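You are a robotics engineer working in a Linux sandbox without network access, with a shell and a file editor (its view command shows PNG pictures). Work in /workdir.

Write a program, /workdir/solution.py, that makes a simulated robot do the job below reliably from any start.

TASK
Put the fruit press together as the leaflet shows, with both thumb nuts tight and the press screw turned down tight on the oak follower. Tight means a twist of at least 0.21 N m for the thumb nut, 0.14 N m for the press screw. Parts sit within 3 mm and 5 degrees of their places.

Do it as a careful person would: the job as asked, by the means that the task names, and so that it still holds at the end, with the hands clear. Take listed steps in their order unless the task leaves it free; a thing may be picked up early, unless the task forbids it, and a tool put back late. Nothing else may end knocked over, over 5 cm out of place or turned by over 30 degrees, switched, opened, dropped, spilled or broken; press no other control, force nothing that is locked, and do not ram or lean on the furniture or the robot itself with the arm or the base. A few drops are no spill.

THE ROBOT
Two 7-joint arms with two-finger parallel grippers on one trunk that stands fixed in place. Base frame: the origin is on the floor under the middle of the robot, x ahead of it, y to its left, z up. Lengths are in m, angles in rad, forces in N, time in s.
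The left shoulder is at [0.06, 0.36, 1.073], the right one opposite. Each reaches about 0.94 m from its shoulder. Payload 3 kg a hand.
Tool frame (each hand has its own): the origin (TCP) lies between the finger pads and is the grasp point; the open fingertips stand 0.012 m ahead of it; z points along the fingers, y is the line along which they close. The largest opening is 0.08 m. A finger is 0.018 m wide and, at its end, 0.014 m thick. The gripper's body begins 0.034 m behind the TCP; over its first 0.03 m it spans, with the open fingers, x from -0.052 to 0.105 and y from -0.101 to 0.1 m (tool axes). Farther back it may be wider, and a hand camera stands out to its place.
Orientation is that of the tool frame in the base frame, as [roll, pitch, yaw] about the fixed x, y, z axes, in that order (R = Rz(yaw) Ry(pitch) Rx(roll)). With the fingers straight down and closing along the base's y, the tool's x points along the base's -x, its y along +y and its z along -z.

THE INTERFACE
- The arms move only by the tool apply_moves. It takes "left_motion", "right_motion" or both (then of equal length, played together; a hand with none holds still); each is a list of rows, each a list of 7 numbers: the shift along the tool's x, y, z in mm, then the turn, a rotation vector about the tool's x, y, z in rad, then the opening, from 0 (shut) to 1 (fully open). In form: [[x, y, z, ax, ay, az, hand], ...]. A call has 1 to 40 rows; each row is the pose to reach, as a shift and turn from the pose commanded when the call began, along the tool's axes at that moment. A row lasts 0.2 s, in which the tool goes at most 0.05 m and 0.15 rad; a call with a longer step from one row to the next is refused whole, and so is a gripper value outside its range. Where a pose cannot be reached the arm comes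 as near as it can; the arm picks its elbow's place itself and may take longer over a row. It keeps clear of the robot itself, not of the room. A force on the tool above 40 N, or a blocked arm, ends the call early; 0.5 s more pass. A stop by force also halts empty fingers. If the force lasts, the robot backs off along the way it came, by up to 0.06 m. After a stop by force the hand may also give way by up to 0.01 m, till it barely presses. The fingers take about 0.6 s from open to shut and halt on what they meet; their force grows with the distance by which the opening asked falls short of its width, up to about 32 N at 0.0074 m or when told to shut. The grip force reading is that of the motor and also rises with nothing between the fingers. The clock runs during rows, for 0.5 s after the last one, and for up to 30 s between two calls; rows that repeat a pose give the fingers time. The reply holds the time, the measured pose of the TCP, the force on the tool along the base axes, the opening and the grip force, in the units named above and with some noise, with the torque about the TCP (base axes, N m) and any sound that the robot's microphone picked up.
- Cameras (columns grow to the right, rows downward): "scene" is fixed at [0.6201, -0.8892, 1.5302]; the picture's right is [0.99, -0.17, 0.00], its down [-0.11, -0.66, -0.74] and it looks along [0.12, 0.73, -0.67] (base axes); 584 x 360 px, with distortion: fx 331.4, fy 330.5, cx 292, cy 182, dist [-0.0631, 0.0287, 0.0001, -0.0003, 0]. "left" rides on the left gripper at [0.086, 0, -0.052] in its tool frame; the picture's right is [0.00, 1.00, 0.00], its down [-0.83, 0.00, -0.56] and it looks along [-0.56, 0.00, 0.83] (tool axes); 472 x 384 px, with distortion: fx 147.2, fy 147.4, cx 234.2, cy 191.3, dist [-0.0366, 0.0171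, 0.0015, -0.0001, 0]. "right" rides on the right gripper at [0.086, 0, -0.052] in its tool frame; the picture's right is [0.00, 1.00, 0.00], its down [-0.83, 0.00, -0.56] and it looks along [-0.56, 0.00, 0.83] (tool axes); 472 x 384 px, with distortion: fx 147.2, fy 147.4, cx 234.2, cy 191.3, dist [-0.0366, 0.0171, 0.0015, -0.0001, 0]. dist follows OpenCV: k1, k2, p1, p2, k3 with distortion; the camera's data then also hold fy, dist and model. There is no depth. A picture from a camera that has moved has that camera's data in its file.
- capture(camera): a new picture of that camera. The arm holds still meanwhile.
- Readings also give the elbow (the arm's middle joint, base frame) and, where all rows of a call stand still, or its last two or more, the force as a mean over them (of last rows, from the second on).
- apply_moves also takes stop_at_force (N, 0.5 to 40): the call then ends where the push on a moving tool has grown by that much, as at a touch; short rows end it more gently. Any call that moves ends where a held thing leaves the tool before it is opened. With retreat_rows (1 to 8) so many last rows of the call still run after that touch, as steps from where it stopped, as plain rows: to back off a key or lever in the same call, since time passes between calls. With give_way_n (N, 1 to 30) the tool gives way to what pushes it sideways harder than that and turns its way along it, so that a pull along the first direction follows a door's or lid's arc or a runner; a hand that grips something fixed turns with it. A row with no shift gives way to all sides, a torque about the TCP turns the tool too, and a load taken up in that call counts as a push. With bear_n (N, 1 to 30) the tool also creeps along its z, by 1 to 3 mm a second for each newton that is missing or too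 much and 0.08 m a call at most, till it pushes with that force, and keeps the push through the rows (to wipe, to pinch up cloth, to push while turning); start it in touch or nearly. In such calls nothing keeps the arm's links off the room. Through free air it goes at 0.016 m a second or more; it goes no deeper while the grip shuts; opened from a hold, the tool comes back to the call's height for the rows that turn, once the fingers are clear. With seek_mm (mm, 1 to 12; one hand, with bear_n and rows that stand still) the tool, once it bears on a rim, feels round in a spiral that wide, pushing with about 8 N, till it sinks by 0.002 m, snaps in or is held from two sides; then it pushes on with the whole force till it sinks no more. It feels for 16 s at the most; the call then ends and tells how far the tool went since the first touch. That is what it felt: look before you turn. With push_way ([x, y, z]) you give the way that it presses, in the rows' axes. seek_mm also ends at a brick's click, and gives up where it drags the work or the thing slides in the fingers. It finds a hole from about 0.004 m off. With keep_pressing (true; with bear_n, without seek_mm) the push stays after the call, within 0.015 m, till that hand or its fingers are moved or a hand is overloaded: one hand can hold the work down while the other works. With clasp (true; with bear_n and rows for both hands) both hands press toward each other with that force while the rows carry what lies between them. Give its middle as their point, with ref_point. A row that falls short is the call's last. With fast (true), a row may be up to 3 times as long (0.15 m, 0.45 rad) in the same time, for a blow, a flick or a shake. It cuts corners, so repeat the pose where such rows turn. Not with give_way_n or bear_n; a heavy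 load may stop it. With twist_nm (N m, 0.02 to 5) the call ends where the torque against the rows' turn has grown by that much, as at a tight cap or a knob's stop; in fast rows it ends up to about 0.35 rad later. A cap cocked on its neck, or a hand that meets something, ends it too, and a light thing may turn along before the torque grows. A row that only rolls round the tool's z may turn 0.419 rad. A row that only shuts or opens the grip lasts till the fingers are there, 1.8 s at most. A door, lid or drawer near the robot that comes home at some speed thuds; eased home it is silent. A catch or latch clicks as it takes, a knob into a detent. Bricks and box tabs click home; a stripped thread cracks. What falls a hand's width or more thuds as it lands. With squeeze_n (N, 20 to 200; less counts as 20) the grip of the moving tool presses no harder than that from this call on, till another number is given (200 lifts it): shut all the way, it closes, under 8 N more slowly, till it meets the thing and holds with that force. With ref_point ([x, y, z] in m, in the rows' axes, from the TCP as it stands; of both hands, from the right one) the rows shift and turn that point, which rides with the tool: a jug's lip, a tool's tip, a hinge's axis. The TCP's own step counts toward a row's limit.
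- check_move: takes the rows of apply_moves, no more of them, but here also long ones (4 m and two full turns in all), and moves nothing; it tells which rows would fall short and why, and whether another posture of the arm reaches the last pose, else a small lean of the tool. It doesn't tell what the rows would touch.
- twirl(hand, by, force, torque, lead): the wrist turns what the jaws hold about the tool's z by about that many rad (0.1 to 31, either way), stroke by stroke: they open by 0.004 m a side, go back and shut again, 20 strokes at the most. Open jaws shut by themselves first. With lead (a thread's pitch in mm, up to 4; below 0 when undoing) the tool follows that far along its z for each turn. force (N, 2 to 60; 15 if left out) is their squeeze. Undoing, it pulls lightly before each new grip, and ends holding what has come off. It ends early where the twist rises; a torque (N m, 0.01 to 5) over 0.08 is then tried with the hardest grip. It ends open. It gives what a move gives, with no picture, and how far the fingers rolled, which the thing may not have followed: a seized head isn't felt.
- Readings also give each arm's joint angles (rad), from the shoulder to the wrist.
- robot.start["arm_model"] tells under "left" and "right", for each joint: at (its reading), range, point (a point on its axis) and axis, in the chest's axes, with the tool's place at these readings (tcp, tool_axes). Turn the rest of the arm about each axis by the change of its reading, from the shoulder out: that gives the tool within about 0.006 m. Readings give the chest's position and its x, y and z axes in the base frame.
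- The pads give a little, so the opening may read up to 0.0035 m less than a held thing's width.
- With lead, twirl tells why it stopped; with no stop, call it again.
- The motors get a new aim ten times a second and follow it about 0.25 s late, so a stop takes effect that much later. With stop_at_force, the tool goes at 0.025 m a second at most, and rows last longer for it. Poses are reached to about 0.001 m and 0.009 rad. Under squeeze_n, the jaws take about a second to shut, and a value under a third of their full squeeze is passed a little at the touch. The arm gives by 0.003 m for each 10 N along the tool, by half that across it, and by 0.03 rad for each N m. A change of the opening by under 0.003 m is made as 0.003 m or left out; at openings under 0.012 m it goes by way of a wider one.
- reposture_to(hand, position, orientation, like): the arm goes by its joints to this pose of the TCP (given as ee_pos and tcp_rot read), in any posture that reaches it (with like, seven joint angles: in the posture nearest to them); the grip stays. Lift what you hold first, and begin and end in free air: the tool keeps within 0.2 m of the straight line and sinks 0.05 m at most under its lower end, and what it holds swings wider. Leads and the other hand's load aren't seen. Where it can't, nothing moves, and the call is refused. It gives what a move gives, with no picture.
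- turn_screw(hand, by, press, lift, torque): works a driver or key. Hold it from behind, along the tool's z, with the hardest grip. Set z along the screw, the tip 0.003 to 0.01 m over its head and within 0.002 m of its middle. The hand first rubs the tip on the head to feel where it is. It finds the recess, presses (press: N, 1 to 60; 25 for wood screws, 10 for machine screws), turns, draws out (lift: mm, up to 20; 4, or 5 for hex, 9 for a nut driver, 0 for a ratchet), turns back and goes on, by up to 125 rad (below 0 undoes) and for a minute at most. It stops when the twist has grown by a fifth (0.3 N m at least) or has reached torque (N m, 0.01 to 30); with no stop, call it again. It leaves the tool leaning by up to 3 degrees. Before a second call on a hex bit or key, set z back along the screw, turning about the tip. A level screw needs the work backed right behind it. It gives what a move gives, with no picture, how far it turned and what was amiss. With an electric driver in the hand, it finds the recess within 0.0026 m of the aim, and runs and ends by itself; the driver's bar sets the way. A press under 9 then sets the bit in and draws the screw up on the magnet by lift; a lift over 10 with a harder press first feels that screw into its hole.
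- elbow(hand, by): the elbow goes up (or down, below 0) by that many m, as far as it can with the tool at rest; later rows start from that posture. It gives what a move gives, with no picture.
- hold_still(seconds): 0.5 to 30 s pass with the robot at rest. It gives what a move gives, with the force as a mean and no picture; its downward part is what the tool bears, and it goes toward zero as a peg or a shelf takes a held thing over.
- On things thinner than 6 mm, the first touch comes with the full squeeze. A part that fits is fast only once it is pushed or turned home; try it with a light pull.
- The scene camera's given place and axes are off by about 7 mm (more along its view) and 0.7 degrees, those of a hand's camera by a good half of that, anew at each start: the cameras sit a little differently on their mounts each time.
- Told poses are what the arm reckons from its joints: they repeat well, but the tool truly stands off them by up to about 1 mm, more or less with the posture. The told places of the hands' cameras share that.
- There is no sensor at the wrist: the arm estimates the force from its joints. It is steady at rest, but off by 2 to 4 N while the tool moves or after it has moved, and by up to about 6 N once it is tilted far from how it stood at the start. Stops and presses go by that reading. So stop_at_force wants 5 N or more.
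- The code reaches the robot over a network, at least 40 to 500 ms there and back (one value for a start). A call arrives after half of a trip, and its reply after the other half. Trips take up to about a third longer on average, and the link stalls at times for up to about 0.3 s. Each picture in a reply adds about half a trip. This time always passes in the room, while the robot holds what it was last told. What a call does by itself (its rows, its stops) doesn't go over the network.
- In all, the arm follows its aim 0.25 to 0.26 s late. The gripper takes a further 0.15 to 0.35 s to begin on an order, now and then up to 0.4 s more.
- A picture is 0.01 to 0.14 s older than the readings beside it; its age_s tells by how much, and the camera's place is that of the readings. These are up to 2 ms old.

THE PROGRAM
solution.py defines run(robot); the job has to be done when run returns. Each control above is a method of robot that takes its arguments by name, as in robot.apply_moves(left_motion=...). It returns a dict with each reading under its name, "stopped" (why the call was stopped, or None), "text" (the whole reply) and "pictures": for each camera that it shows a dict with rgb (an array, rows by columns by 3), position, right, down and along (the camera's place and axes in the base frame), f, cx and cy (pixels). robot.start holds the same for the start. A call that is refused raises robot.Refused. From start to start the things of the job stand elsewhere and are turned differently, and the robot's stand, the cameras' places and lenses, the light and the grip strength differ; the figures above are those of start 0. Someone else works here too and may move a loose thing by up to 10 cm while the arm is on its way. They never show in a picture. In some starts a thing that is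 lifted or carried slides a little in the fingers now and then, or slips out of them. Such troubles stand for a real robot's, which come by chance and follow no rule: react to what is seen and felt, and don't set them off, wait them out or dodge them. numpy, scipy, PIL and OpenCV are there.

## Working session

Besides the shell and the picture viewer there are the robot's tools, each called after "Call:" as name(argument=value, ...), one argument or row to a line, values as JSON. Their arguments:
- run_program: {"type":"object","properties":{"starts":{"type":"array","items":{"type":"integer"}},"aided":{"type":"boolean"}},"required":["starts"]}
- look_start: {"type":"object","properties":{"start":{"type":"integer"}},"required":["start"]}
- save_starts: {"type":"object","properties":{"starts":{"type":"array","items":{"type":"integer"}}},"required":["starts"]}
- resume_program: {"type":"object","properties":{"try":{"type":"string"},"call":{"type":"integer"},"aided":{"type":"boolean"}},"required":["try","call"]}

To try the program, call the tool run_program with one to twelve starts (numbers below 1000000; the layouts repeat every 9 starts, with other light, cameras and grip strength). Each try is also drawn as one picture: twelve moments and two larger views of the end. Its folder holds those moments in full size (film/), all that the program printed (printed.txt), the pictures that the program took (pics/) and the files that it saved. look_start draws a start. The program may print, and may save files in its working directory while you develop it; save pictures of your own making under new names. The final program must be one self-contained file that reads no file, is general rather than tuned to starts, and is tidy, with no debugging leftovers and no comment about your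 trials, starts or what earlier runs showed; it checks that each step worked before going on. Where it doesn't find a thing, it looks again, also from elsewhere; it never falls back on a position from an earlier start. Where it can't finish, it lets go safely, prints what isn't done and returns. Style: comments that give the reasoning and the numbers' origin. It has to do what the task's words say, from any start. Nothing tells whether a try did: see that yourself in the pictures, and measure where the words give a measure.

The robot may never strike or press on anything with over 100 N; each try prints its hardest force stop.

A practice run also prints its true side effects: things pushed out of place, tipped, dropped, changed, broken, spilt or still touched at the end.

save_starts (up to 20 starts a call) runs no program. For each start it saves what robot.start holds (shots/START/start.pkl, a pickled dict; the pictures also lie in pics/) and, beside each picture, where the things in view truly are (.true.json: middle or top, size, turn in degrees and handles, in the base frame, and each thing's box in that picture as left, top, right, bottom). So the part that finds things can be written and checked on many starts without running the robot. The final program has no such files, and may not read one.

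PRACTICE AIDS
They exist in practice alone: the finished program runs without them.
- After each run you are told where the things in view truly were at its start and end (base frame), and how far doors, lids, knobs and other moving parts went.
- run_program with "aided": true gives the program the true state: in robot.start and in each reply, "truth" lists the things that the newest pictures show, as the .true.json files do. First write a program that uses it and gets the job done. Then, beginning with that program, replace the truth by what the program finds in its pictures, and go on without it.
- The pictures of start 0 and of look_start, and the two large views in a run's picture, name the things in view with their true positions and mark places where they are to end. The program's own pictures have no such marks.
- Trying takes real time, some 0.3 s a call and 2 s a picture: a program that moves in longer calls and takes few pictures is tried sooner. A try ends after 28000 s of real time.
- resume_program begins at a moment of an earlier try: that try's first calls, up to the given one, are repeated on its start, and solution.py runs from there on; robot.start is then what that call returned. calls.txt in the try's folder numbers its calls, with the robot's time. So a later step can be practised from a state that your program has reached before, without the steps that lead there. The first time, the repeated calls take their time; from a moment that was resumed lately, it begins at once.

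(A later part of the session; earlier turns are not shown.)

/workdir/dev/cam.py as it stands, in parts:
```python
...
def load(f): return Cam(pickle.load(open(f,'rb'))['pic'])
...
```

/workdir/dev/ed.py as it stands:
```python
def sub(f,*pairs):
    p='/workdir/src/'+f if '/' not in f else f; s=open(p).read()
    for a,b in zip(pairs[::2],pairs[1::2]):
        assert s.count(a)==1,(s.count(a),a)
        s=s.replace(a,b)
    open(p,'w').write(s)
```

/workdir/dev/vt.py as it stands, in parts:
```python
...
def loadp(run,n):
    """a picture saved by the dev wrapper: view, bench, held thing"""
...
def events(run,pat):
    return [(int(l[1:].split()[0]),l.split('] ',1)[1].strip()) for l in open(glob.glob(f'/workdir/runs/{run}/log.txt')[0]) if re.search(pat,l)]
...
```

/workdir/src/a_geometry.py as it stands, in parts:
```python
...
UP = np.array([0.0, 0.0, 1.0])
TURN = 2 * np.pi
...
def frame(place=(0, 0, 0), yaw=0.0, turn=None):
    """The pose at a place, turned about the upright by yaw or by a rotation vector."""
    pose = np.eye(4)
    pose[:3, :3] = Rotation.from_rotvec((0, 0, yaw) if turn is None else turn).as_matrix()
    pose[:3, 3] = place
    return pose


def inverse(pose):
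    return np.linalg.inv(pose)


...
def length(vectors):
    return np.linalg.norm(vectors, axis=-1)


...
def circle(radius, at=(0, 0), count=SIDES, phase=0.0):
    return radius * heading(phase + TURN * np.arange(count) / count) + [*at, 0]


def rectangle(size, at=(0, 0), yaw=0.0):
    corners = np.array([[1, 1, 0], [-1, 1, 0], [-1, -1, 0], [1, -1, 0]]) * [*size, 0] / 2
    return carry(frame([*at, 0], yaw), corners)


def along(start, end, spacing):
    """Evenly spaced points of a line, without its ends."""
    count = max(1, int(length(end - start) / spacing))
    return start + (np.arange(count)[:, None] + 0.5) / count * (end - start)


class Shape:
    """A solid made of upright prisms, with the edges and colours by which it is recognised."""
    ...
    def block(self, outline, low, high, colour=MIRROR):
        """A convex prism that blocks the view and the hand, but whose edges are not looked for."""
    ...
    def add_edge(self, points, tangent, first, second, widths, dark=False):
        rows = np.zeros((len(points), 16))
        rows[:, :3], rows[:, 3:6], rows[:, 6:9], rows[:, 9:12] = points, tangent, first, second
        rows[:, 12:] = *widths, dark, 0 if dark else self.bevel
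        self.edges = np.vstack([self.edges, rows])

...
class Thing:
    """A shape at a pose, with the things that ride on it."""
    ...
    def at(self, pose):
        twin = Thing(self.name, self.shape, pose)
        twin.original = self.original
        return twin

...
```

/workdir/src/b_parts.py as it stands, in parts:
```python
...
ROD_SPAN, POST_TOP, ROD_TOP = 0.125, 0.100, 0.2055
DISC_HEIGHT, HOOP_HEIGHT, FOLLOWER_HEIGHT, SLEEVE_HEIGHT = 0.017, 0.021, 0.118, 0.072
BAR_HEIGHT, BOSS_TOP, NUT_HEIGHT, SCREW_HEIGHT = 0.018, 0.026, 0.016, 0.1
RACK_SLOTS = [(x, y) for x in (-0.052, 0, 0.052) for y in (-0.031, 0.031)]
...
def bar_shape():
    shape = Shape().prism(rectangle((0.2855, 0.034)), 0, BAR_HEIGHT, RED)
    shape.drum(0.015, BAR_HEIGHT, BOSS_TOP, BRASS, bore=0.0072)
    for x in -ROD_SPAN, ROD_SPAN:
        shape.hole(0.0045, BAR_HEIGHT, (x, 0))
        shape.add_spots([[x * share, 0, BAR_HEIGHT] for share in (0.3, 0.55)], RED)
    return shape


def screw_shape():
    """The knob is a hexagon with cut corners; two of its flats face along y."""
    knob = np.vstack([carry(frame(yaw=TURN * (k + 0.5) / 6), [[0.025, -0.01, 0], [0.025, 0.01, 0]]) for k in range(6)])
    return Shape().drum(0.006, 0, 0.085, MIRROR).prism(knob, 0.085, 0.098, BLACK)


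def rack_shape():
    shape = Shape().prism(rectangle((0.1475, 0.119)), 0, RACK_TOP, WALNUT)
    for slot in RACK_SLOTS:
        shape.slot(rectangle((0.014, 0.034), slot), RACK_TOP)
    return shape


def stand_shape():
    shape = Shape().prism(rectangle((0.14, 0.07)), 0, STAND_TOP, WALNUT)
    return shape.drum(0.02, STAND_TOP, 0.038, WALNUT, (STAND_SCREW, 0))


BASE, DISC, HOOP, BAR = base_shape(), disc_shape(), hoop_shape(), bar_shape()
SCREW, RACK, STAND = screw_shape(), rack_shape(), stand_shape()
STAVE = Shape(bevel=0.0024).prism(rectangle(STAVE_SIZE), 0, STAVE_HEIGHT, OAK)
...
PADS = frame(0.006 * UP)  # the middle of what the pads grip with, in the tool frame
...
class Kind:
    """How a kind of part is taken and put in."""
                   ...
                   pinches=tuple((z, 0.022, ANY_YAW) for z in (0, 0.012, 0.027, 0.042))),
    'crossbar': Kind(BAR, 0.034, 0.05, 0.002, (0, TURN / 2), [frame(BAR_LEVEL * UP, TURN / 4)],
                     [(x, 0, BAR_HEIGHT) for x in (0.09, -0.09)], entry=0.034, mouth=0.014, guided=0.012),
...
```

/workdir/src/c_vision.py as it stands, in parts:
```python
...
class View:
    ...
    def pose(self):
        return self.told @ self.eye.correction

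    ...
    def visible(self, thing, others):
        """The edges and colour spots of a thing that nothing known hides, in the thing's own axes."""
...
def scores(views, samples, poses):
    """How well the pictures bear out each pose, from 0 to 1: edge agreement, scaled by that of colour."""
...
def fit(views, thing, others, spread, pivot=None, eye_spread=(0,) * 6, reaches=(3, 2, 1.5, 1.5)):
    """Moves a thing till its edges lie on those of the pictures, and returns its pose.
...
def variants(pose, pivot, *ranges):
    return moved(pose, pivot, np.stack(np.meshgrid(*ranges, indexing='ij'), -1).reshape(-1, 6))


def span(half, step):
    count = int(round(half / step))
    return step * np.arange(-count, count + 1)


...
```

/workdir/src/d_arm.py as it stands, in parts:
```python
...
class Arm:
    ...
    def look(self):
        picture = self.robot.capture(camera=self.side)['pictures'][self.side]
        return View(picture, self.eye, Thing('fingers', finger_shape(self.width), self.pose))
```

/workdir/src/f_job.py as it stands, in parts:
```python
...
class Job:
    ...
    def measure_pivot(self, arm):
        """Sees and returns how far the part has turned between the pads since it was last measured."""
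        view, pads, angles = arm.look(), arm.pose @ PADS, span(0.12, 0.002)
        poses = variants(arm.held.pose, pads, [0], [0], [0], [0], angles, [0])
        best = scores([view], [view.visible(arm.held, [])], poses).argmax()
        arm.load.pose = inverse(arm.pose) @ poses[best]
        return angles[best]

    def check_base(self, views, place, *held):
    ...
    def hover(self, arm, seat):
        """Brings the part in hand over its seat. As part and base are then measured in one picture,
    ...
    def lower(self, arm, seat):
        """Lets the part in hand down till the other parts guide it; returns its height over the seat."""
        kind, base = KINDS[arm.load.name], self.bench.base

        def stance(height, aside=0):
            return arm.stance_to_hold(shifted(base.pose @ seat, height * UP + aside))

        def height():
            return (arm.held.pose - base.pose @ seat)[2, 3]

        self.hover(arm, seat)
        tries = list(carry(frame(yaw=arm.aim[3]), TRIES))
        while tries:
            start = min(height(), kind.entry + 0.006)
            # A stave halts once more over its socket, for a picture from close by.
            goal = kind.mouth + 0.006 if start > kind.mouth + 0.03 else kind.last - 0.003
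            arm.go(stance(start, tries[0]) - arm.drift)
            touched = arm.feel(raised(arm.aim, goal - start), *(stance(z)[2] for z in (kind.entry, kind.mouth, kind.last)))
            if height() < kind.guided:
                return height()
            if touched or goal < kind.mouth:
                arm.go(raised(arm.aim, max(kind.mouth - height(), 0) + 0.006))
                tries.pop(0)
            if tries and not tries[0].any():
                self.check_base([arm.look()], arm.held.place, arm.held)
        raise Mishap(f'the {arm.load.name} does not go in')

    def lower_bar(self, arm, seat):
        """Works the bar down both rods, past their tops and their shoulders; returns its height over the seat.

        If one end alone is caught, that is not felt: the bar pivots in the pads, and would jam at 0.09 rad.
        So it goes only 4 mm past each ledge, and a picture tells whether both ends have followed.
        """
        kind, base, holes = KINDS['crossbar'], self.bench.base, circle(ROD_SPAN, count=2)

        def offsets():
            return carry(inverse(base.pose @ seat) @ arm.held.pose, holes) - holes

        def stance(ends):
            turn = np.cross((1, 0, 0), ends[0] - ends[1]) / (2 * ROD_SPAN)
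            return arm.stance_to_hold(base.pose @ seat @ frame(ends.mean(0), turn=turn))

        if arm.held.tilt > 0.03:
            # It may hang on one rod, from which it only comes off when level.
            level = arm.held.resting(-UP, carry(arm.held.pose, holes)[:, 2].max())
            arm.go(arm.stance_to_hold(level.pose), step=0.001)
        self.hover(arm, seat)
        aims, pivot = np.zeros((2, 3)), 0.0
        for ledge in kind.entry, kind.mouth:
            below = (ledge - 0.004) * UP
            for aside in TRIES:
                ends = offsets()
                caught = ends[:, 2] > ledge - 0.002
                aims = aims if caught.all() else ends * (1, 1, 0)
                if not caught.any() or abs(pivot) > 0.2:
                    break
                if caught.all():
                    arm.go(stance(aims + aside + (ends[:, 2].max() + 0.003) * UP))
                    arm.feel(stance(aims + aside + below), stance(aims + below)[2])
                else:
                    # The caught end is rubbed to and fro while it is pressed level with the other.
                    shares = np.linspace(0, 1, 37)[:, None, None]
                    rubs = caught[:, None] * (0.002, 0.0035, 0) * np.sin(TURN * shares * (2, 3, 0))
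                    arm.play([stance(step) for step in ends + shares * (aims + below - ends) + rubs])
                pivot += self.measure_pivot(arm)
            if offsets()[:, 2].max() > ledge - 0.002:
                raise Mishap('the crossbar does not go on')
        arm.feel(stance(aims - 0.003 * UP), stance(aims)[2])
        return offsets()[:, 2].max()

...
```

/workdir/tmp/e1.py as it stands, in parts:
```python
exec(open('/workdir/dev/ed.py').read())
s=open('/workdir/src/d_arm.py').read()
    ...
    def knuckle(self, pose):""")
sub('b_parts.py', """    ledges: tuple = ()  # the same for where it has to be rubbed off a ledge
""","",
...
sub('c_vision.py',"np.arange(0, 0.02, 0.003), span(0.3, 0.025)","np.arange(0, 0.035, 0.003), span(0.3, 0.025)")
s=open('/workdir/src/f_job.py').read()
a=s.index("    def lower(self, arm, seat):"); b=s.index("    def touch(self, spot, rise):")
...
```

```bash
cd /workdir; cat src/a_geometry.py
```

```text
"""Puts the fruit press together with two arms and their hand cameras.

Every part has a small solid model. The models serve to find the parts in the pictures, to measure
how a part sits in the fingers, and to choose grips that reach and touch nothing else.
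Lengths are in m, angles in rad, forces in N. A pose is a 4 x 4 matrix.
"""
from dataclasses import dataclass, replace
from functools import cached_property, partial
from itertools import chain, islice, product

import cv2
import numpy as np
from scipy.spatial import ConvexHull, cKDTree
from scipy.spatial.transform import Rotation
from scipy.stats import siegelslopes

# ----------------------------------------------------------------------------------------------
# Poses and solids
# ----------------------------------------------------------------------------------------------

UP = np.array([0.0, 0.0, 1.0])
TURN = 2 * np.pi
SIDES = 24  # a 24-gon stays within 1 % of its circle
RED, OAK, WALNUT, BRASS, PALE, BLACK, GREY, HOLE, MIRROR = range(9)


def frame(place=(0, 0, 0), yaw=0.0, turn=None):
    """The pose at a place, turned about the upright by yaw or by a rotation vector."""
    pose = np.eye(4)
    pose[:3, :3] = Rotation.from_rotvec((0, 0, yaw) if turn is None else turn).as_matrix()
    pose[:3, 3] = place
    return pose


def inverse(pose):
    return np.linalg.inv(pose)


def carry(pose, points):
    return np.asarray(points) @ pose[:3, :3].T + pose[:3, 3]


def shifted(pose, shift):
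    return frame(shift) @ pose


def heading(angle):
    angle = np.asarray(angle, float)
    return np.stack([np.cos(angle), np.sin(angle), 0 * angle], -1)


def bearing(vector):
    return np.arctan2(vector[1], vector[0])


def length(vectors):
    return np.linalg.norm(vectors, axis=-1)


def unit(vectors):
    return vectors / np.maximum(length(vectors), 1e-12)[..., None]


def circle(radius, at=(0, 0), count=SIDES, phase=0.0):
    return radius * heading(phase + TURN * np.arange(count) / count) + [*at, 0]


def rectangle(size, at=(0, 0), yaw=0.0):
    corners = np.array([[1, 1, 0], [-1, 1, 0], [-1, -1, 0], [1, -1, 0]]) * [*size, 0] / 2
    return carry(frame([*at, 0], yaw), corners)


def along(start, end, spacing):
    """Evenly spaced points of a line, without its ends."""
    count = max(1, int(length(end - start) / spacing))
    return start + (np.arange(count)[:, None] + 0.5) / count * (end - start)


class Shape:
    """A solid made of upright prisms, with the edges and colours by which it is recognised."""

    EDGE_SPACING = 0.004  # about 4 pixels in a close view
    SKIN_SPACING = 0.008  # as thick as the thinnest obstacle, a tie rod

    def __init__(self, bevel=0.0):
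        self.bevel = bevel  # the radius to which its outer edges are rounded
        self.hulls = np.zeros((0, SIDES + 2, 4))  # per prism its planes: inside, n . p + d < 0
        self.balls = np.zeros((0, 4))  # per prism a sphere round it
        self.corners = np.zeros((0, 3))
        self.skin = np.zeros((0, 3))  # points all over its surface
        self.coat = np.zeros((0, 4))  # their normals and colours
        self.edges = np.zeros((0, 16))  # point, tangent, the two faces' normals and widths, darkness, bevel
        self.barrels = []  # round sides, whose outline depends on the viewer
        self.spots = np.zeros((0, 4))  # point, colour

    def block(self, outline, low, high, colour=MIRROR):
        """A convex prism that blocks the view and the hand, but whose edges are not looked for."""
        ahead = np.roll(outline, -1, 0)
        normals = np.cross(unit(ahead - outline), UP)
        planes = np.vstack([np.c_[normals, -(normals * outline).sum(1)], [0, 0, -1, low], [0, 0, 1, -high]])
        self.hulls = np.concatenate([self.hulls, [np.resize(planes, (SIDES + 2, 4))]])
        middle = outline.mean(0)
        radius = np.hypot(length(outline - middle).max(), (high - low) / 2)
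        self.balls = np.vstack([self.balls, [*middle[:2], (low + high) / 2, radius]])
        self.corners = np.vstack([self.corners, outline + low * UP, outline + high * UP])
        sides = [np.vstack([a, along(a, b, self.SKIN_SPACING)]) for a, b in zip(outline, ahead)]
        rim, outward = np.vstack(sides), np.repeat(normals, [len(side) for side in sides], 0)
        rings = int(length(rim - middle).min() / self.SKIN_SPACING) + 1
        lid = np.vstack([middle + (rim - middle) * k / rings for k in range(rings)])
        levels = np.linspace(low, high, int((high - low) / self.SKIN_SPACING) + 2)
        skin = np.vstack([rim + z * UP for z in levels] + [lid + low * UP, lid + high * UP])
        _, kept = np.unique(np.round(skin / (0.6 * self.SKIN_SPACING)), axis=0, return_index=True)
        facing = np.vstack([outward] * len(levels) + [0 * lid - UP, 0 * lid + UP])
        self.skin = np.vstack([self.skin, skin[kept]])
        self.coat = np.vstack([self.coat, np.c_[facing[kept], np.full(len(kept), colour)]])
        return self

    def ring_block(self, inner, outer, low, high, colour):
        count = 16
        inside, outside = circle(inner, count=count), circle(outer, count=count)
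        for k in range(count):
            self.block(np.array([inside[k - 1], outside[k - 1], outside[k], inside[k]]), low, high, colour)
        return self

    def add_edge(self, points, tangent, first, second, widths, dark=False):
        rows = np.zeros((len(points), 16))
        rows[:, :3], rows[:, 3:6], rows[:, 6:9], rows[:, 9:12] = points, tangent, first, second
        rows[:, 12:] = *widths, dark, 0 if dark else self.bevel
        self.edges = np.vstack([self.edges, rows])

    def add_spots(self, points, colour):
        if colour != MIRROR:
            self.spots = np.vstack([self.spots, np.c_[points, np.full(len(points), colour)]])

    def rim(self, radius, z, at=(0, 0), facing=1, side=1, widths=(1, 1), dark=False):
        """A round edge between a level face (facing up or down) and a wall (side: out or in)."""
        normals = circle(1, count=int(np.clip(TURN * radius / self.EDGE_SPACING, 16 - 10 * dark, 64)))
        self.add_edge(radius * normals + [*at, z], np.cross(UP, normals), facing * UP, side * normals, widths, dark)
        return self

    def border(self, outline, z, facing=1, side=1, widths=(1, 1), dark=False):
        for start, end in zip(outline, np.roll(outline, -1, 0)):
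            tangent = unit(end - start)
            spacing = np.clip(self.EDGE_SPACING, *(length(end - start) / np.array([24, 6.1])))
            self.add_edge(along(start, end, spacing) + z * UP, tangent, facing * UP,
                          side * np.cross(tangent, UP), widths, dark)
        return self

    def prism(self, outline, low, high, colour):
        self.block(outline, low, high, colour)
        sides = np.roll(outline, -1, 0) - outline
        normals, widths = np.cross(unit(sides), UP), length(sides)
        for z, facing in (low, -1), (high, 1):
            self.border(outline, z, facing, widths=(widths.min(), high - low))
            inset = 0.8 * outline + 0.2 * outline.mean(0) + z * UP
            self.add_spots(np.vstack([along(a, b, 0.03) for a, b in zip(inset, np.roll(inset, -1, 0))]), colour)
        for k, corner in enumerate(outline):
            self.add_edge(along(corner + low * UP, corner + high * UP, 2 * self.EDGE_SPACING), UP,
                          normals[k - 1], normals[k], (widths[k - 1], widths[k]))
            middle = corner + sides[k] / 2
            self.add_spots(along(middle + low * UP, middle + high * UP, 0.03), colour)
        return self

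    def drum(self, radius, low, high, colour, at=(0, 0), bore=0.0, ends=None):
        """A cylinder, whose ends may have another colour. Its bore is only a dark mark."""
        self.block(circle(radius, at), low, high, colour).barrels.append((*at, low, high, radius))
        for z, facing in (low, -1), (high, 1):
            self.rim(radius, z, at, facing, widths=(radius - bore, high - low))
            self.add_spots(circle(0.6 * radius + 0.4 * bore, at, 6) + z * UP, colour if ends is None else ends)
            if bore:
                self.hole(bore, z, at, facing)
        for point in circle(radius, at, 6):
            self.add_spots(along(point + low * UP, point + high * UP, 0.03), colour)
        return self

    def hole(self, radius, z, at=(0, 0), facing=1):
        self.add_spots([[*at, z]], HOLE)
        return self.rim(radius, z, at, facing, side=-1, dark=True)

    def slot(self, outline, z):
        self.add_spots([outline.mean(0) + z * UP], HOLE)
        return self.border(outline, z, side=-1, dark=True)

    def join(self, other, pose):
        """Adds another shape that stands upright on this one."""
        pose = frame(pose[:3, 3], bearing(pose[:3, 0]))
        self.hulls = np.concatenate([self.hulls, other.hulls @ inverse(pose)])
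        self.balls = np.vstack([self.balls, np.c_[carry(pose, other.balls[:, :3]), other.balls[:, 3]]])
        self.corners = np.vstack([self.corners, carry(pose, other.corners)])
        self.skin = np.vstack([self.skin, carry(pose, other.skin)])
        self.coat = np.vstack([self.coat, np.c_[other.coat[:, :3] @ pose[:3, :3].T, other.coat[:, 3]]])
        self.spots = np.vstack([self.spots, np.c_[carry(pose, other.spots[:, :3]), other.spots[:, 3]]])
        ways = (other.edges[:, 3:12].reshape(-1, 3) @ pose[:3, :3].T).reshape(-1, 9)
        self.edges = np.vstack([self.edges, np.c_[carry(pose, other.edges[:, :3]), ways, other.edges[:, 12:]]])
        for x, y, low, high, radius in other.barrels:
            x, y, z = carry(pose, (x, y, 0))
            self.barrels.append((x, y, z + low, z + high, radius))
        return self

    @cached_property
    def rests(self):
        """The ways that may point down when the shape lies on a level top: its centre is then over a face."""
        planes, centre = ConvexHull(self.corners).equations, self.skin.mean(0)
        feet = centre - planes[:, :3] * (planes @ [*centre, 1])[:, None]
        return np.unique(planes[(feet @ planes[:, :3].T + planes[:, 3]).max(1) < 1e-6, :3].round(5), axis=0)

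    def outline(self, eye, focal):
        """The edges that face an eye: points, tangents and, at holes, the way to the dark side."""
        points, tangents, first, second = np.split(self.edges[:, :12], 4, axis=1)
        sight = unit(eye - points)
        facing = np.c_[(first * sight).sum(1), (second * sight).sum(1)]
        pixels = facing * self.edges[:, 12:14] * (focal / length(eye - points))[:, None]
        # A crease within 3 pixels of the next edge cannot be told from it.
        kept = (facing.max(1) > 0) & ((facing.min(1) <= 0) | (pixels.min(1) > 3))
        # A rounded edge shows at the middle of its rounding, or where the line of sight grazes it.
        outward, grazed = first + second, np.cross(tangents, sight)
        grazed *= np.sign((grazed * outward).sum(1))[:, None]
        shown = unit(np.where(facing.min(1)[:, None] > 0, outward, grazed))
        points = points + self.edges[:, 15:] * (shown - outward / (1 + (first * second).sum(1))[:, None])
        rows = [np.c_[points, tangents, second * self.edges[:, 14:15]][kept]]
        for x, y, low, high, radius in self.barrels:
            toward = eye[:2] - (x, y)
            if length(toward) > 1.5 * radius:
                for normal in heading(bearing(toward) + np.arccos(radius / length(toward)) * np.array([1, -1])):
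                    foot = radius * normal + (x, y, 0)
                    line = along(foot + low * UP, foot + high * UP, self.EDGE_SPACING)
                    rows.append(np.c_[line, np.tile([*UP, 0, 0, 0], (len(line), 1))])
        return np.vstack(rows)

    def hides(self, points, eye, margin):
        """Which points the shape, grown by a margin, hides from the eye."""
        sight = eye - points
        offsets = self.balls[None, :, :3] - points[:, None]
        nearest = np.clip(np.einsum('pbk,pk->pb', offsets, sight) / (sight ** 2).sum(1)[:, None], 0, 1)
        rays, prisms = np.nonzero(length(offsets - nearest[..., None] * sight[:, None]) < self.balls[:, 3] + 0.002)
        planes = self.hulls[prisms]
        outside = np.einsum('nsk,nk->ns', planes[..., :3], points[rays]) + planes[..., 3] - margin
        rate = np.einsum('nsk,nk->ns', planes[..., :3], sight[rays])
        crossing = -outside / np.where(rate == 0, 1e-12, rate)
        enters = np.where(rate < 0, crossing, 0).max(1, initial=0)
        leaves = np.where(rate >= 0, crossing, 1).min(1, initial=1)
        return np.isin(np.arange(len(points)), rays[enters < leaves])

    def gap(self, points, enough):
        """The least distance of some points from the shape; distances above 'enough' are not told."""
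        near = ((points[:, None] - self.balls[None, :, :3]) ** 2).sum(-1) < (self.balls[:, 3] + enough) ** 2
        for prism in np.flatnonzero(near.any(0)):
            planes = self.hulls[prism]
            enough = min(enough, (points[near[:, prism]] @ planes[:, :3].T + planes[:, 3]).max(1).min())
        return enough


class Thing:
    """A shape at a pose, with the things that ride on it."""

    def __init__(self, name, shape, pose):
        self.name, self.shape, self.pose = name, shape, pose
        self.riders = []
        self.original = self  # a thing that is tried at other poses must not hide itself

    @property
    def place(self):
        return self.pose[:3, 3]

    @property
    def skin(self):
        return carry(self.pose, self.shape.skin)

    @property
    def middle(self):
        return carry(self.pose, (self.shape.skin.min(0) + self.shape.skin.max(0)) / 2)

    @property
    def tilt(self):
        return np.arccos(np.clip(self.pose[2, 2], -1, 1))

    def overturned(self):
        return self.at(self.pose @ frame(self.shape.skin[:, 2].max() * UP, turn=(TURN / 2, 0, 0)))

    def resting(self, down, floor):
        """The thing, tipped about its middle till one of its own ways points down, and set on a floor."""
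        tip = Rotation.align_vectors([-UP], [self.pose[:3, :3] @ down])[0].as_rotvec()
        pose = frame(self.middle, turn=tip) @ shifted(self.pose, -self.middle)
        return self.at(shifted(pose, (floor - carry(pose, self.shape.corners)[:, 2].min()) * UP))

    def at(self, pose):
        twin = Thing(self.name, self.shape, pose)
        twin.original = self.original
        return twin

    def move_to(self, pose):
        for rider in self.riders:
            rider.move_to(pose @ inverse(self.pose) @ rider.pose)
        self.pose = pose

    def laden(self):
        """The thing and its riders as one solid."""
        shape = Shape()
        for member in [self, *self.riders]:
            shape.join(member.shape, inverse(self.pose) @ member.pose)
        whole = self.at(self.pose)
        whole.shape = shape
        return whole


class Relief:
    """How high some things reach over each spot of a floor, with a margin round them."""

    CELL, CORNER, CELLS = 0.004, np.array([0.2, -1.2]), np.array([300, 600])

    def __init__(self, floor, things, margin=0.0):
        tops = np.full(self.CELLS, floor, np.float32)
        for thing in things:
            np.maximum.at(tops, self.cells(thing.skin), thing.skin[:, 2])
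        brush = cv2.getStructuringElement(cv2.MORPH_ELLIPSE, (2 * round(margin / self.CELL) + 1,) * 2)
        self.tops = cv2.dilate(cv2.morphologyEx(tops, cv2.MORPH_CLOSE, np.ones((5, 5))), brush)

    def cells(self, points):
        cells = np.clip(((points[..., :2] - self.CORNER) / self.CELL).astype(int), 0, self.CELLS - 1)
        return cells[..., 0], cells[..., 1]

    def clearance(self, points):
        """How far a set of points, or each of several sets, could sink before it touches."""
        return (points[..., 2] - self.tops[self.cells(points)]).min(-1)
```

```bash
cd /workdir; sed -n 85,100p src/c_vision.py; cat dev/v.py; ls runs | tr '\n' ' ' | tail -c 900; grep -n "look\|inhand\|felt\|stirred\|ERR" runs/029_start32/log.txt | sed -n 30,70p | cut -c1-170
```

```text
        """The edges and colour spots of a thing that nothing known hides, in the thing's own axes."""
        eye = (inverse(thing.pose) @ self.pose)[:3, 3]
        edges, spots = thing.shape.outline(eye, self.focal[0]), thing.shape.spots
        points = np.vstack([edges[:, :3], spots[:, :3]])
        seen = self.pixels(carry(inverse(self.pose) @ thing.pose, points))[1]
        seen[seen] = ~thing.shape.hides(points[seen], eye, -0.001)
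        for other in [self.hand, *others]:
            if other.original is not thing.original:
                into = inverse(other.pose)
                seen[seen] = ~other.shape.hides(carry(into @ thing.pose, points[seen]), (into @ self.pose)[:3, 3], 0.001)
        return edges[seen[:len(edges)]], spots[seen[len(edges):]]

    def evidence(self, edges, spots, poses):
        """For many poses of a thing: the sums of edge and of colour agreement, and their counts."""
        into = (inverse(self.pose) @ poses).astype(np.float32)
        turn, shift = into[:, :3, :3].transpose(0, 2, 1), into[:, None, :3, 3]
# v.py [-o] [-s scale] [-c cols] run n n n ... : pictures of a dev run; -o overlays what was known
exec(open('/workdir/dev/vt.py').read())
import argparse
p=argparse.ArgumentParser(); p.add_argument('-o',action='store_true'); p.add_argument('-s',type=float,default=1.6); p.add_argument('-c',type=int,default=2); p.add_argument('-z',default=''); p.add_argument('a',nargs='+'); a=p.parse_args()
ims=[]; run=None
for x in a.a:
    if '_' in x: run=x; continue
    v,b,held=loadp(run,int(x)); im=v.image[:,:,::-1].astype(np.uint8); x0=y0=0
    if a.z: x0,y0,x1,y1=map(int,a.z.split(',')); im=im[y0:y1,x0:x1]
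    im=cv2.resize(im,None,fx=a.s,fy=a.s,interpolation=cv2.INTER_CUBIC)
    if a.o:
        al=b.things+([held] if held else [])
        for t in al:
            e,s=v.visible(t,al); M=inverse(v.pose)@t.pose
            for u in (v.pixels(carry(M,e[:,:3]))[0]-(x0,y0)+0.5)*a.s-0.5: cv2.circle(im,tuple((u*8).astype(int)),7,(0,255,0) if t is not held else (255,255,0),-1,cv2.LINE_AA,3)
    cv2.putText(im,f'{run} {x}',(5,15),0,0.5,(0,255,255),1); ims.append(im)
cols=min(a.c,len(ims))
while len(ims)%cols: ims.append(ims[0]*0)
h=min(i.shape[0] for i in ims); ims=[i[:h] for i in ims]
cv2.imwrite('/workdir/tmp/a.png',np.vstack([np.hstack(ims[i:i+cols]) for i in range(0,len(ims),cols)]))
2_start0 013_start0 014_start0 015_start0 016_start0 017_start0 018_start0 019_start0 019_start3 019_start5 020_start0 020_start1 020_start2 020_start3 020_start4 020_start5 020_start6 020_start7 020_start8 021_start2 021_start3 022_start10 022_start11 022_start12 022_start13 022_start14 022_start15 022_start16 022_start17 022_start9 023_start18 023_start19 023_start20 023_start21 023_start22 023_start23 024_start24 024_start25 024_start26 024_start27 024_start28 024_start29 024_start30 024_start31 024_start32 025_start33 025_start34 025_start35 025_start36 025_start37 025_start38 025_start39 025_start40 025_start41 026_start33 027_start42 027_start43 027_start44 027_start45 027_start46 027_start47 027_start48 027_start49 027_start50 028_start24 028_start25 028_start26 028_start32 028_start37 028_start39 028_start43 028_start48 029_start24 029_start26 029_start32 029_start39 029_start43 119:[77 202] felt crossbar True [-0.5 -0.1 -0. ] [ 2. 10.  4.]
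121:[78 205] ERR [-1.1 -0.6  2.1]
124:[80 207] look r drift [ 0.3 -0.4  0.2 -0.6 -0.3  0.9]
125:[80 207] inhand crossbar [-0.   0.  -0.1] [ 0. -3.  1.] 0.35
129:[82 209] felt crossbar False [ 0.1  0.5 33.3] [-2. -2.  3.]
134:[86 225] stirred [-0.4  0.8 30.3] [-2. -2.  0.]
136:[87 227] felt crossbar False [ 0.6 -0.4 14.4] [-2.  6. -2.]
141:[91 242] stirred [-0.2  0.5 11.5] [-2. -2.  0.]
143:[92 244] felt crossbar False [ 0.2 -0.5 -0.1] [-1.  4. -2.]
145:[93 248] ERR [-0.  -1.4 -0.3]
148:[95 249] look r drift [ 0.   0.1 -0.1  2.1  0.1  2.2]
149:[95 249] inhand crossbar [ 0.1  0.  -0.1] [ 0. -3. -0.] 0.33
153:[97 252] felt crossbar False [ 0.3  0.4 33.2] [2. 2. 0.]
157:[100 267] stirred [-1.3  0.7 29.6] [-0.  2. -0.]
159:[101 269] felt crossbar False [ 0.4  0.3 14.1] [-0.  0.  0.]
163:[104 281] stirred [-1.2  0.3 11. ] [-8.  0. -0.]
165:[105 283] felt crossbar False [0.1 0.3 0.1] [-7. -5. -2.]
167:[106 286] ERR [-1.1 -0.6 -3.3]
170:[108 287] look r drift [-0.7 -0.6 -0.1 -0.3 -1.   2.1]
171:[108 287] inhand crossbar [ 0.1 -0.   0.1] [ 0.  2. -0.] 0.34
175:[110 290] felt crossbar False [ 0.4 -0.2 32.5] [ 1. -0.  1.]
180:[114 306] stirred [-0.4  1.2 29.1] [-0. -1. -4.]
182:[115 307] felt crossbar True [ 0.5 -0.1 25.5] [-0. -0.  1.]
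185:[117 312] stirred [-0.3  1.  23. ] [ 1. -2. -2.]
187:[118 314] felt crossbar True [-0.4 -0.1 14.3] [ -0. -14.   1.]
189:[120 315] look r drift [-0.8  0.2 -1.1 -5.  -1.1  3.5]
193:[122 318] felt crossbar False [-0.2 -0.3 34.6] [-3. -7. 10.]
196:[124 325] stirred [-0.5 -0.1 31.1] [-3. -0.  7.]
198:[125 327] felt crossbar True [-0.6 -0.9 21.6] [-5. -7.  5.]
203:[129 342] stirred [-0.3 -0.8 19.3] [ 1. -0. -0.]
205:[130 345] felt crossbar True [-0.5 -1.1  7.9] [-1. -9.  3.]
207:[131 348] ERR [ 1.  -1.1 -2.6]
210:[133 349] look r drift [ 0.1 -0.9 -0.1 -0.4 -1.6  0.7]
211:[133 349] inhand crossbar [ 0.  -0.1  0. ] [ 0.  0. -0.] 0.33
215:[135 352] felt crossbar False [ 0.6  0.8 34. ] [-1. -7. 13.]
220:[139 367] stirred [-0.6 -0.7 30.5] [-1. -7. 10.]
222:[140 369] felt crossbar True [ 0.3  0.8 25. ] [-1. -3.  9.]
226:[143 380] stirred [-0.3  1.2 21.6] [-0. -2. -0.]
228:[144 383] felt crossbar True [ 0.5  2.2 12.5] [ 1. -7.  2.]
230:[146 384] look r drift [ 0.1 -0.8  0.2 -1.   1.1  3.8]
234:[148 386] felt crossbar False [ 0.2  1.  33.9] [ 4. -7. 12.]
```

```bash
cd /workdir; export OMP_NUM_THREADS=1; python3 dev/v.py -s 1.7 -c 2 029_start32 80 120 146 027_start43 $(grep "look" runs/027_start43/log.txt | awk '{print $1}' | tr -d '[' | while read n; do echo $n; done | sed -n 1p) ; grep -n "crossbar" runs/027_start43/log.txt | head -30 | cut -c1-150
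```

```text
38:[29 62] search crossbar [ 0.7842 -0.4122  0.7397] 0.05 up [0. 0. 1.] score 0.71
606:[367 1000] settle crossbar [-0.2  0.   0. ] [0. 0. 2.] 0.74
607:[367 1000] search crossbar [ 0.7839 -0.4122  0.7397] 0.05 up [0. 0. 1.] score 0.74
713:[427 1185] ===== put in crossbar 1 of 1
714:[427 1185] take crossbar right [ 0.784 -0.412  0.754  0.047  0.     0.   ] tilt 0 width 0.034
718:[430 1193] settle crossbar [-0.4 -0.3  0. ] [ 0.  0. -0.] 0.79
719:[430 1193] search crossbar [ 0.7836 -0.4125  0.7397] 0.05 up [0. 0. 1.] score 0.79
723:[433 1198] lower crossbar [-0.     0.     0.172] [ 0.676 -0.019  0.926  1.508  0.     0.   ]
726:[435 1203] inhand crossbar [ 0. -0. -0.] [ 0. -0. -1.] 0.79
730:[437 1208] felt crossbar True [ 0.6  0.4 20.5] [6. 2. 2.]
738:[441 1212] felt crossbar True [-3.   0.6 28.8] [4. 5. 0.]
744:[444 1216] felt crossbar True [-2.7 -0.5 30.3] [ 6.  4. -8.]
750:[447 1219] felt crossbar True [-2.9 -1.4 30.6] [  2.   4. -14.]
756:[450 1223] felt crossbar True [-3.1 -1.7 30.9] [ -0.   7. -16.]
762:[453 1227] felt crossbar True [-2.9 -2.  31.4] [ -6.   2. -18.]
767:[456 1231] felt crossbar True [-2.7 -0.6 32.3] [ 1.  5. -8.]
772:[459 1235] felt crossbar True [-2.8 -2.  32.9] [  0.   4. -18.]
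778:[462 1239] felt crossbar True [-2.5 -3.2 33.2] [ -4.  -2. -22.]
784:[465 1243] felt crossbar True [-2.3 -4.2 34.4] [ -2.   2. -30.]
790:[468 1247] felt crossbar True [ 1.4 -2.6 44.6] [-14.  -8.   5.]
796:[471 1251] felt crossbar True [ 1.2  0.3 41.9] [-4.  5.  0.]
802:[474 1254] felt crossbar True [ 1.6  0.4 43.6] [-4.  3. -4.]
807:[476 1256] !!!!! Mishap the crossbar slipped out of the fingers
808:[476 1256] ===== put in crossbar 1 of 1
822:[483 1269] hunt crossbar 0.2 [ 0.6933 -0.2086  0.9086] tilt 90 worth 0.02
833:[489 1298] hunt crossbar 0.2 [ 0.6765 -0.0174  0.9247] tilt 0 worth 0.76
841:[496 1334] hunt crossbar 0.02 [ 0.6765 -0.0174  0.9247] tilt 0 worth 0.75
```

View /workdir/tmp/a.png

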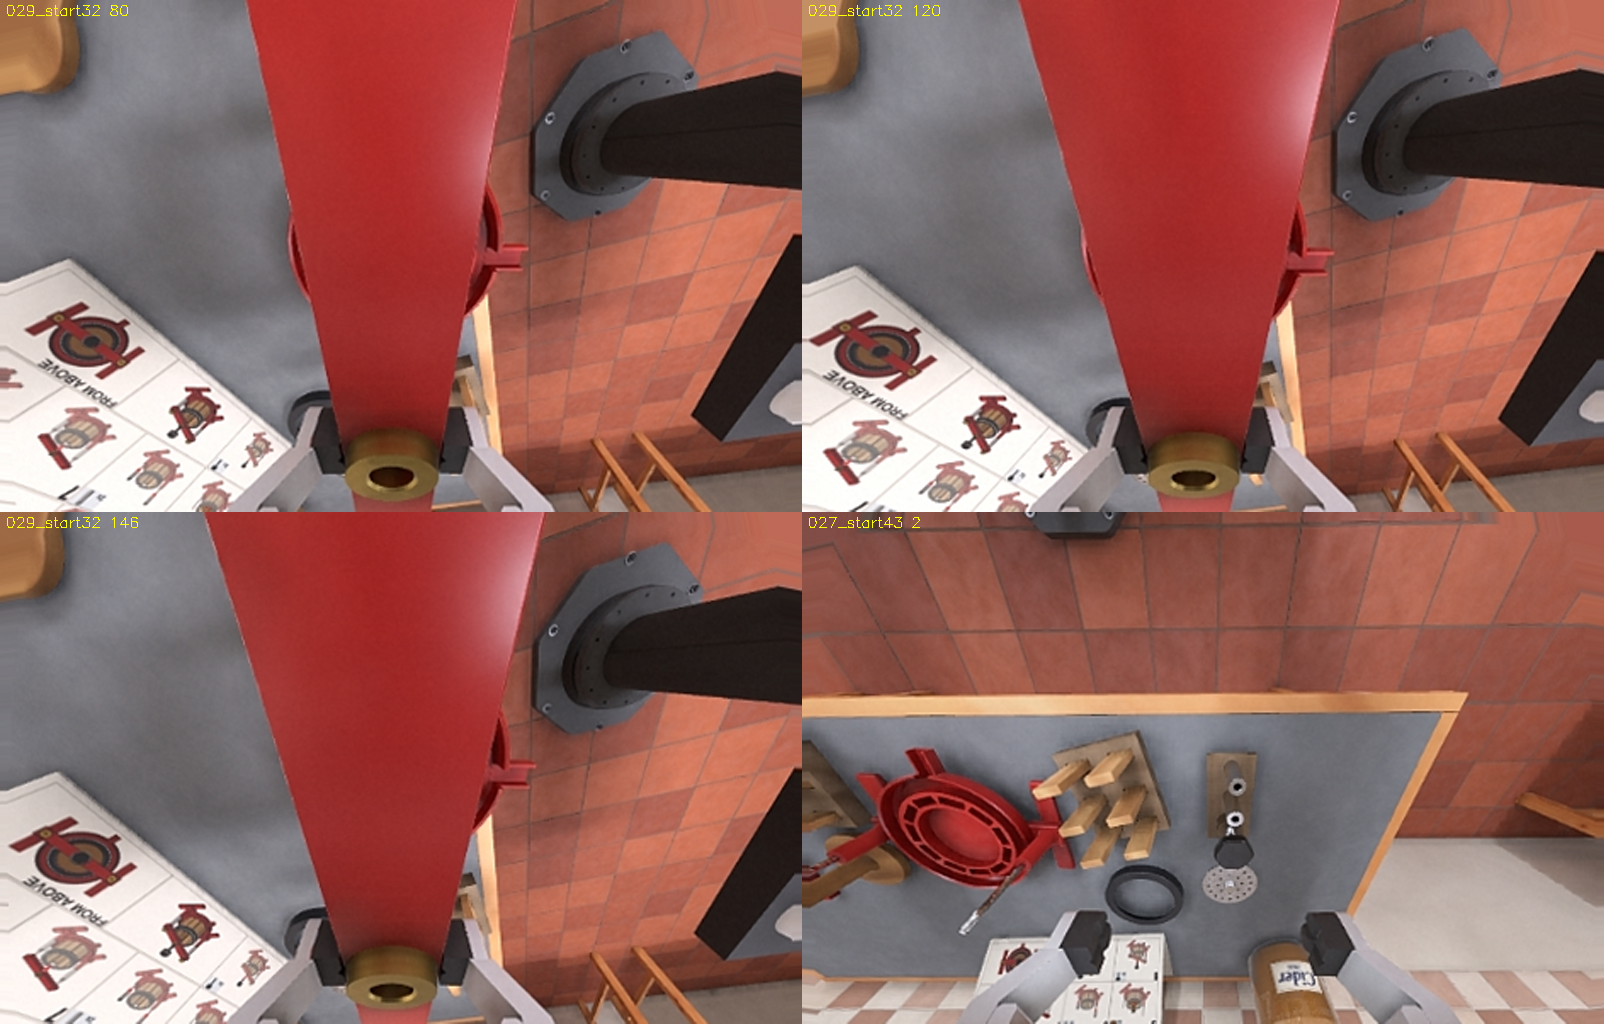

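```bash
cd /workdir; export OMP_NUM_THREADS=1; cat > dev/t30.py <<'EOF'
exec(open('/workdir/dev/vt.py').read())
FACE=Shape()
for y in -0.017,0.017:
    FACE.add_edge(along(np.array([-0.14,y,BAR_HEIGHT]),np.array([0.14,y,BAR_HEIGHT]),0.002),(1,0,0),UP,(0,np.sign(y),0),(1,1))
FACE.block(rectangle((0.2855,0.034)),0,BAR_HEIGHT)
def meas(v,held,shape,zs):
    held=Thing('crossbar',shape,held.pose)
    pads,angles=v.hand.pose@PADS,span(0.25,0.01); poses=variants(held.pose,pads,[0],[0],np.arange(-0.002,0.012,0.001),[0],angles,[0])
    m=scores([v],[v.visible(held,[])],poses); k=m.argmax(); p=fit([v],held.at(poses[k]),[],(0,0.001,zs,0,0.05,0.01),pads)
    M=inverse(pads)@p@inverse(held.pose)@pads
    return Rotation.from_matrix(M[:3,:3]).as_rotvec()[1]*1000,M[2,3]*1000,m[k]
R=[]
for d in sorted(glob.glob('/workdir/runs/02[2-9]_*')):
    run=os.path.basename(d)
    try: ev=events(run,'inhand crossbar')
    except Exception: continue
    if not ev: continue
    v,b,held=loadp(run,ev[0][0])
    r=meas(v,held,BAR,0.003)+meas(v,held,FACE,0.003); R.append(r)
    print(run[:3]+run[9:],v.side[0],np.round(r,1)[[0,1,3,4]],end=' | ')
R=np.array(R); print(); print(np.median(R,0),1.48*np.median(abs(R-np.median(R,0)),0))
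EOF
python3 dev/t30.py
```

```text
02318 r [-3.5 -0.   0.7  0.1] | 02319 r [-2.7 -0.8  2.4 -0.4] | 02320 r [-1.9 -0.5  0.1 -0.8] | 02321 r [-9.9 -0.7 -6.5 -0.7] | 02322 r [-11.   -1.1  -7.1  -0.9] | 02323 r [-11.6  -0.4  -0.9   0.5] | 02424 r [-9.1 -0.2 -6.  -0.1] | 02425 r [-1.6  4.8  2.8  5.1] | 02426 r [-17.8   2.    8.    1.1] | 02427 r [-6.1 -0.5 -1.6 -0.1] | 02428 r [-33.9   8.1  -5.   11.4] | 02429 r [-8.8 -0.8 -5.4 -0.5] | 02430 r [-3.1 -0.3 -7.5 -0.3] | 02431 r [-5.7 -0.7  1.8 -0. ] | 02432 r [-10.7  -0.5  -9.1  -0.4] | 02533 r [20.6  0.1 -7.5 -1.4] | 02534 r [-7.6 -0.3 -5.7 -0. ] | 02535 r [-6.7 -0.5 -2.1 -0.2] | 02536 r [-15.2  -0.4  -8.8  -0.2] | 02537 r [-14.6  -0.4  -5.5   0.8] | 02538 r [ 6.7 -0.  11.7 -0.3] | 02539 r [-12.2  -0.1  -9.4   0.1] | 02540 r [-2.6  3.1  3.7  3.6] | 02541 r [-9.6 -0.6 -2.7  0. ] | 02742 r [ 5.3  1.4 -3.3  0.5] | 02743 r [-0.   0.1 -1.4  0.1] | 02744 r [0.2 0.1 2.2 0.3] | 02745 r [-8.6 -0.9 -3.7 -0.6] | 02746 r [-17.4   4.6  -7.1   5.8] | 02747 r [-0.7 -0.3  4.  -0. ] | 02748 r [-6.9  0.7 -2.1  1.3] | 02749 r [ 7.8  0.5  1.  -0.1] | 02750 r [-7.5  0.6 -2.   1. ] | 02824 r [-2.2  1.2 -2.7  1. ] | 02825 r [-1.9  2.6  3.7  3.1] | Traceback (most recent call last):
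  File "/workdir/dev/t30.py", line 18, in <module>
    v,b,held=loadp(run,ev[0][0])
             ~~~~~^^^^^^^^^^^^^^
  File "<string>", line 39, in loadp
EOFError: Ran out of input
```

```bash
cd /workdir; export OMP_NUM_THREADS=1; cat > /tmp/e.py <<'EOF'
exec(open('/workdir/dev/ed.py').read())
sub('b_parts.py', '''def screw_shape():''', '''def bar_edges_shape():
    """Only the long edges of the bar's top, closely sampled: they pass 0.05 m under the camera of the hand that holds it."""
    shape = Shape()
    for side in circle(1, count=2, phase=TURN / 4):
        ends = circle(ROD_SPAN, count=2) + BAR_WIDTH / 2 * side + BAR_HEIGHT * UP
        shape.add_edge(along(*ends, 0.002), (1, 0, 0), UP, side, (1, 1))
    return shape


def screw_shape():''',
'''BAR_HEIGHT, BOSS_TOP, NUT_HEIGHT, SCREW_HEIGHT = 0.018, 0.026, 0.016, 0.1''', '''BAR_WIDTH, BAR_HEIGHT, BOSS_TOP, NUT_HEIGHT, SCREW_HEIGHT = 0.034, 0.018, 0.026, 0.016, 0.1''',
'''rectangle((0.2855, 0.034))''', '''rectangle((0.2855, BAR_WIDTH))''',
'''Kind(BAR, 0.034,''', '''Kind(BAR, BAR_WIDTH,''',
'''SCREW, RACK, STAND = screw_shape(), rack_shape(), stand_shape()''', '''BAR_EDGES, SCREW, RACK, STAND = bar_edges_shape(), screw_shape(), rack_shape(), stand_shape()''')
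sub('f_job.py', '''        """Sees and returns how far the part has turned between the pads since it was last measured."""
        view, pads, angles = arm.look(), arm.pose @ PADS, span(0.12, 0.002)
        poses = variants(arm.held.pose, pads, [0], [0], [0], [0], angles, [0])
        best = scores([view], [view.visible(arm.held, [])], poses).argmax()
        arm.load.pose = inverse(arm.pose) @ poses[best]
        return angles[best]
''', '''        """Sees how far the bar has turned between the pads, to 0.005 rad. Its height is left free in the fit
        only to take up the camera's error."""
        view, pads, edges = arm.look(), arm.pose @ PADS, Thing('edges', BAR_EDGES, arm.held.pose)
        poses = variants(edges.pose, pads, [0], [0], span(0.004, 0.001), [0], span(0.15, 0.01), [0])
        best = poses[scores([view], [view.visible(edges, [])], poses).argmax()]
        change = inverse(pads) @ fit([view], edges.at(best), [], (0, 0.001, 0.003, 0, 0.05, 0.01), pads) @ inverse(edges.pose) @ pads
        arm.load.pose = PADS @ frame(turn=(0, np.arcsin(change[0, 2]), 0)) @ inverse(PADS) @ arm.load.pose
''',
'''        So it goes only 4 mm past each ledge''', '''        So it goes only 5 mm past each ledge''',
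'''        aims, pivot = np.zeros((2, 3)), 0.0
''', '''        aims = np.zeros((2, 3))
''',
'''            below = (ledge - 0.004) * UP''', '''            below = (ledge - 0.005) * UP''',
'''                caught = ends[:, 2] > ledge - 0.002
''', '''                caught = ends[:, 2] > ledge - 0.0025
''',
'''                if not caught.any() or abs(pivot) > 0.2:''', '''                if not caught.any() or length(arm.aim[4:] - lean) > 0.2:''',
'''        self.hover(arm, seat)
        aims = np.zeros((2, 3))
''', '''        self.hover(arm, seat)
        aims, lean = np.zeros((2, 3)), arm.aim[4:]
''',
'''                pivot += self.measure_pivot(arm)
            if offsets()[:, 2].max() > ledge - 0.002:
''', '''                self.measure_pivot(arm)
            if caught.any():
''')
EOF
python3 /tmp/e.py; sed -n '/def lower_bar/,/def touch/p' src/f_job.py
```

```text
    def lower_bar(self, arm, seat):
        """Works the bar down both rods, past their tops and their shoulders; returns its height over the seat.

        If one end alone is caught, that is not felt: the bar pivots in the pads, and would jam at 0.09 rad.
        So it goes only 5 mm past each ledge, and a picture tells whether both ends have followed.
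        """
        kind, base, holes = KINDS['crossbar'], self.bench.base, circle(ROD_SPAN, count=2)

        def offsets():
            return carry(inverse(base.pose @ seat) @ arm.held.pose, holes) - holes

        def stance(ends):
            turn = np.cross((1, 0, 0), ends[0] - ends[1]) / (2 * ROD_SPAN)
            return arm.stance_to_hold(base.pose @ seat @ frame(ends.mean(0), turn=turn))

        if arm.held.tilt > 0.03:
            # It may hang on one rod, from which it only comes off when level.
            level = arm.held.resting(-UP, carry(arm.held.pose, holes)[:, 2].max())
            arm.go(arm.stance_to_hold(level.pose), step=0.001)
        self.hover(arm, seat)
        aims, lean = np.zeros((2, 3)), arm.aim[4:]
        for ledge in kind.entry, kind.mouth:
            below = (ledge - 0.005) * UP
            for aside in TRIES:
                ends = offsets()
                caught = ends[:, 2] > ledge - 0.0025
                aims = aims if caught.all() else ends * (1, 1, 0)
                if not caught.any() or length(arm.aim[4:] - lean) > 0.2:
                    break
                if caught.all():
                    arm.go(stance(aims + aside + (ends[:, 2].max() + 0.003) * UP))
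                    arm.feel(stance(aims + aside + below), stance(aims + below)[2])
                else:
                    # The caught end is rubbed to and fro while it is pressed level with the other.
                    shares = np.linspace(0, 1, 37)[:, None, None]
                    rubs = caught[:, None] * (0.002, 0.0035, 0) * np.sin(TURN * shares * (2, 3, 0))
                    arm.play([stance(step) for step in ends + shares * (aims + below - ends) + rubs])
                self.measure_pivot(arm)
            if caught.any():
                raise Mishap('the crossbar does not go on')
        arm.feel(stance(aims - 0.003 * UP), stance(aims)[2])
        return offsets()[:, 2].max()

    def touch(self, spot, rise):
```

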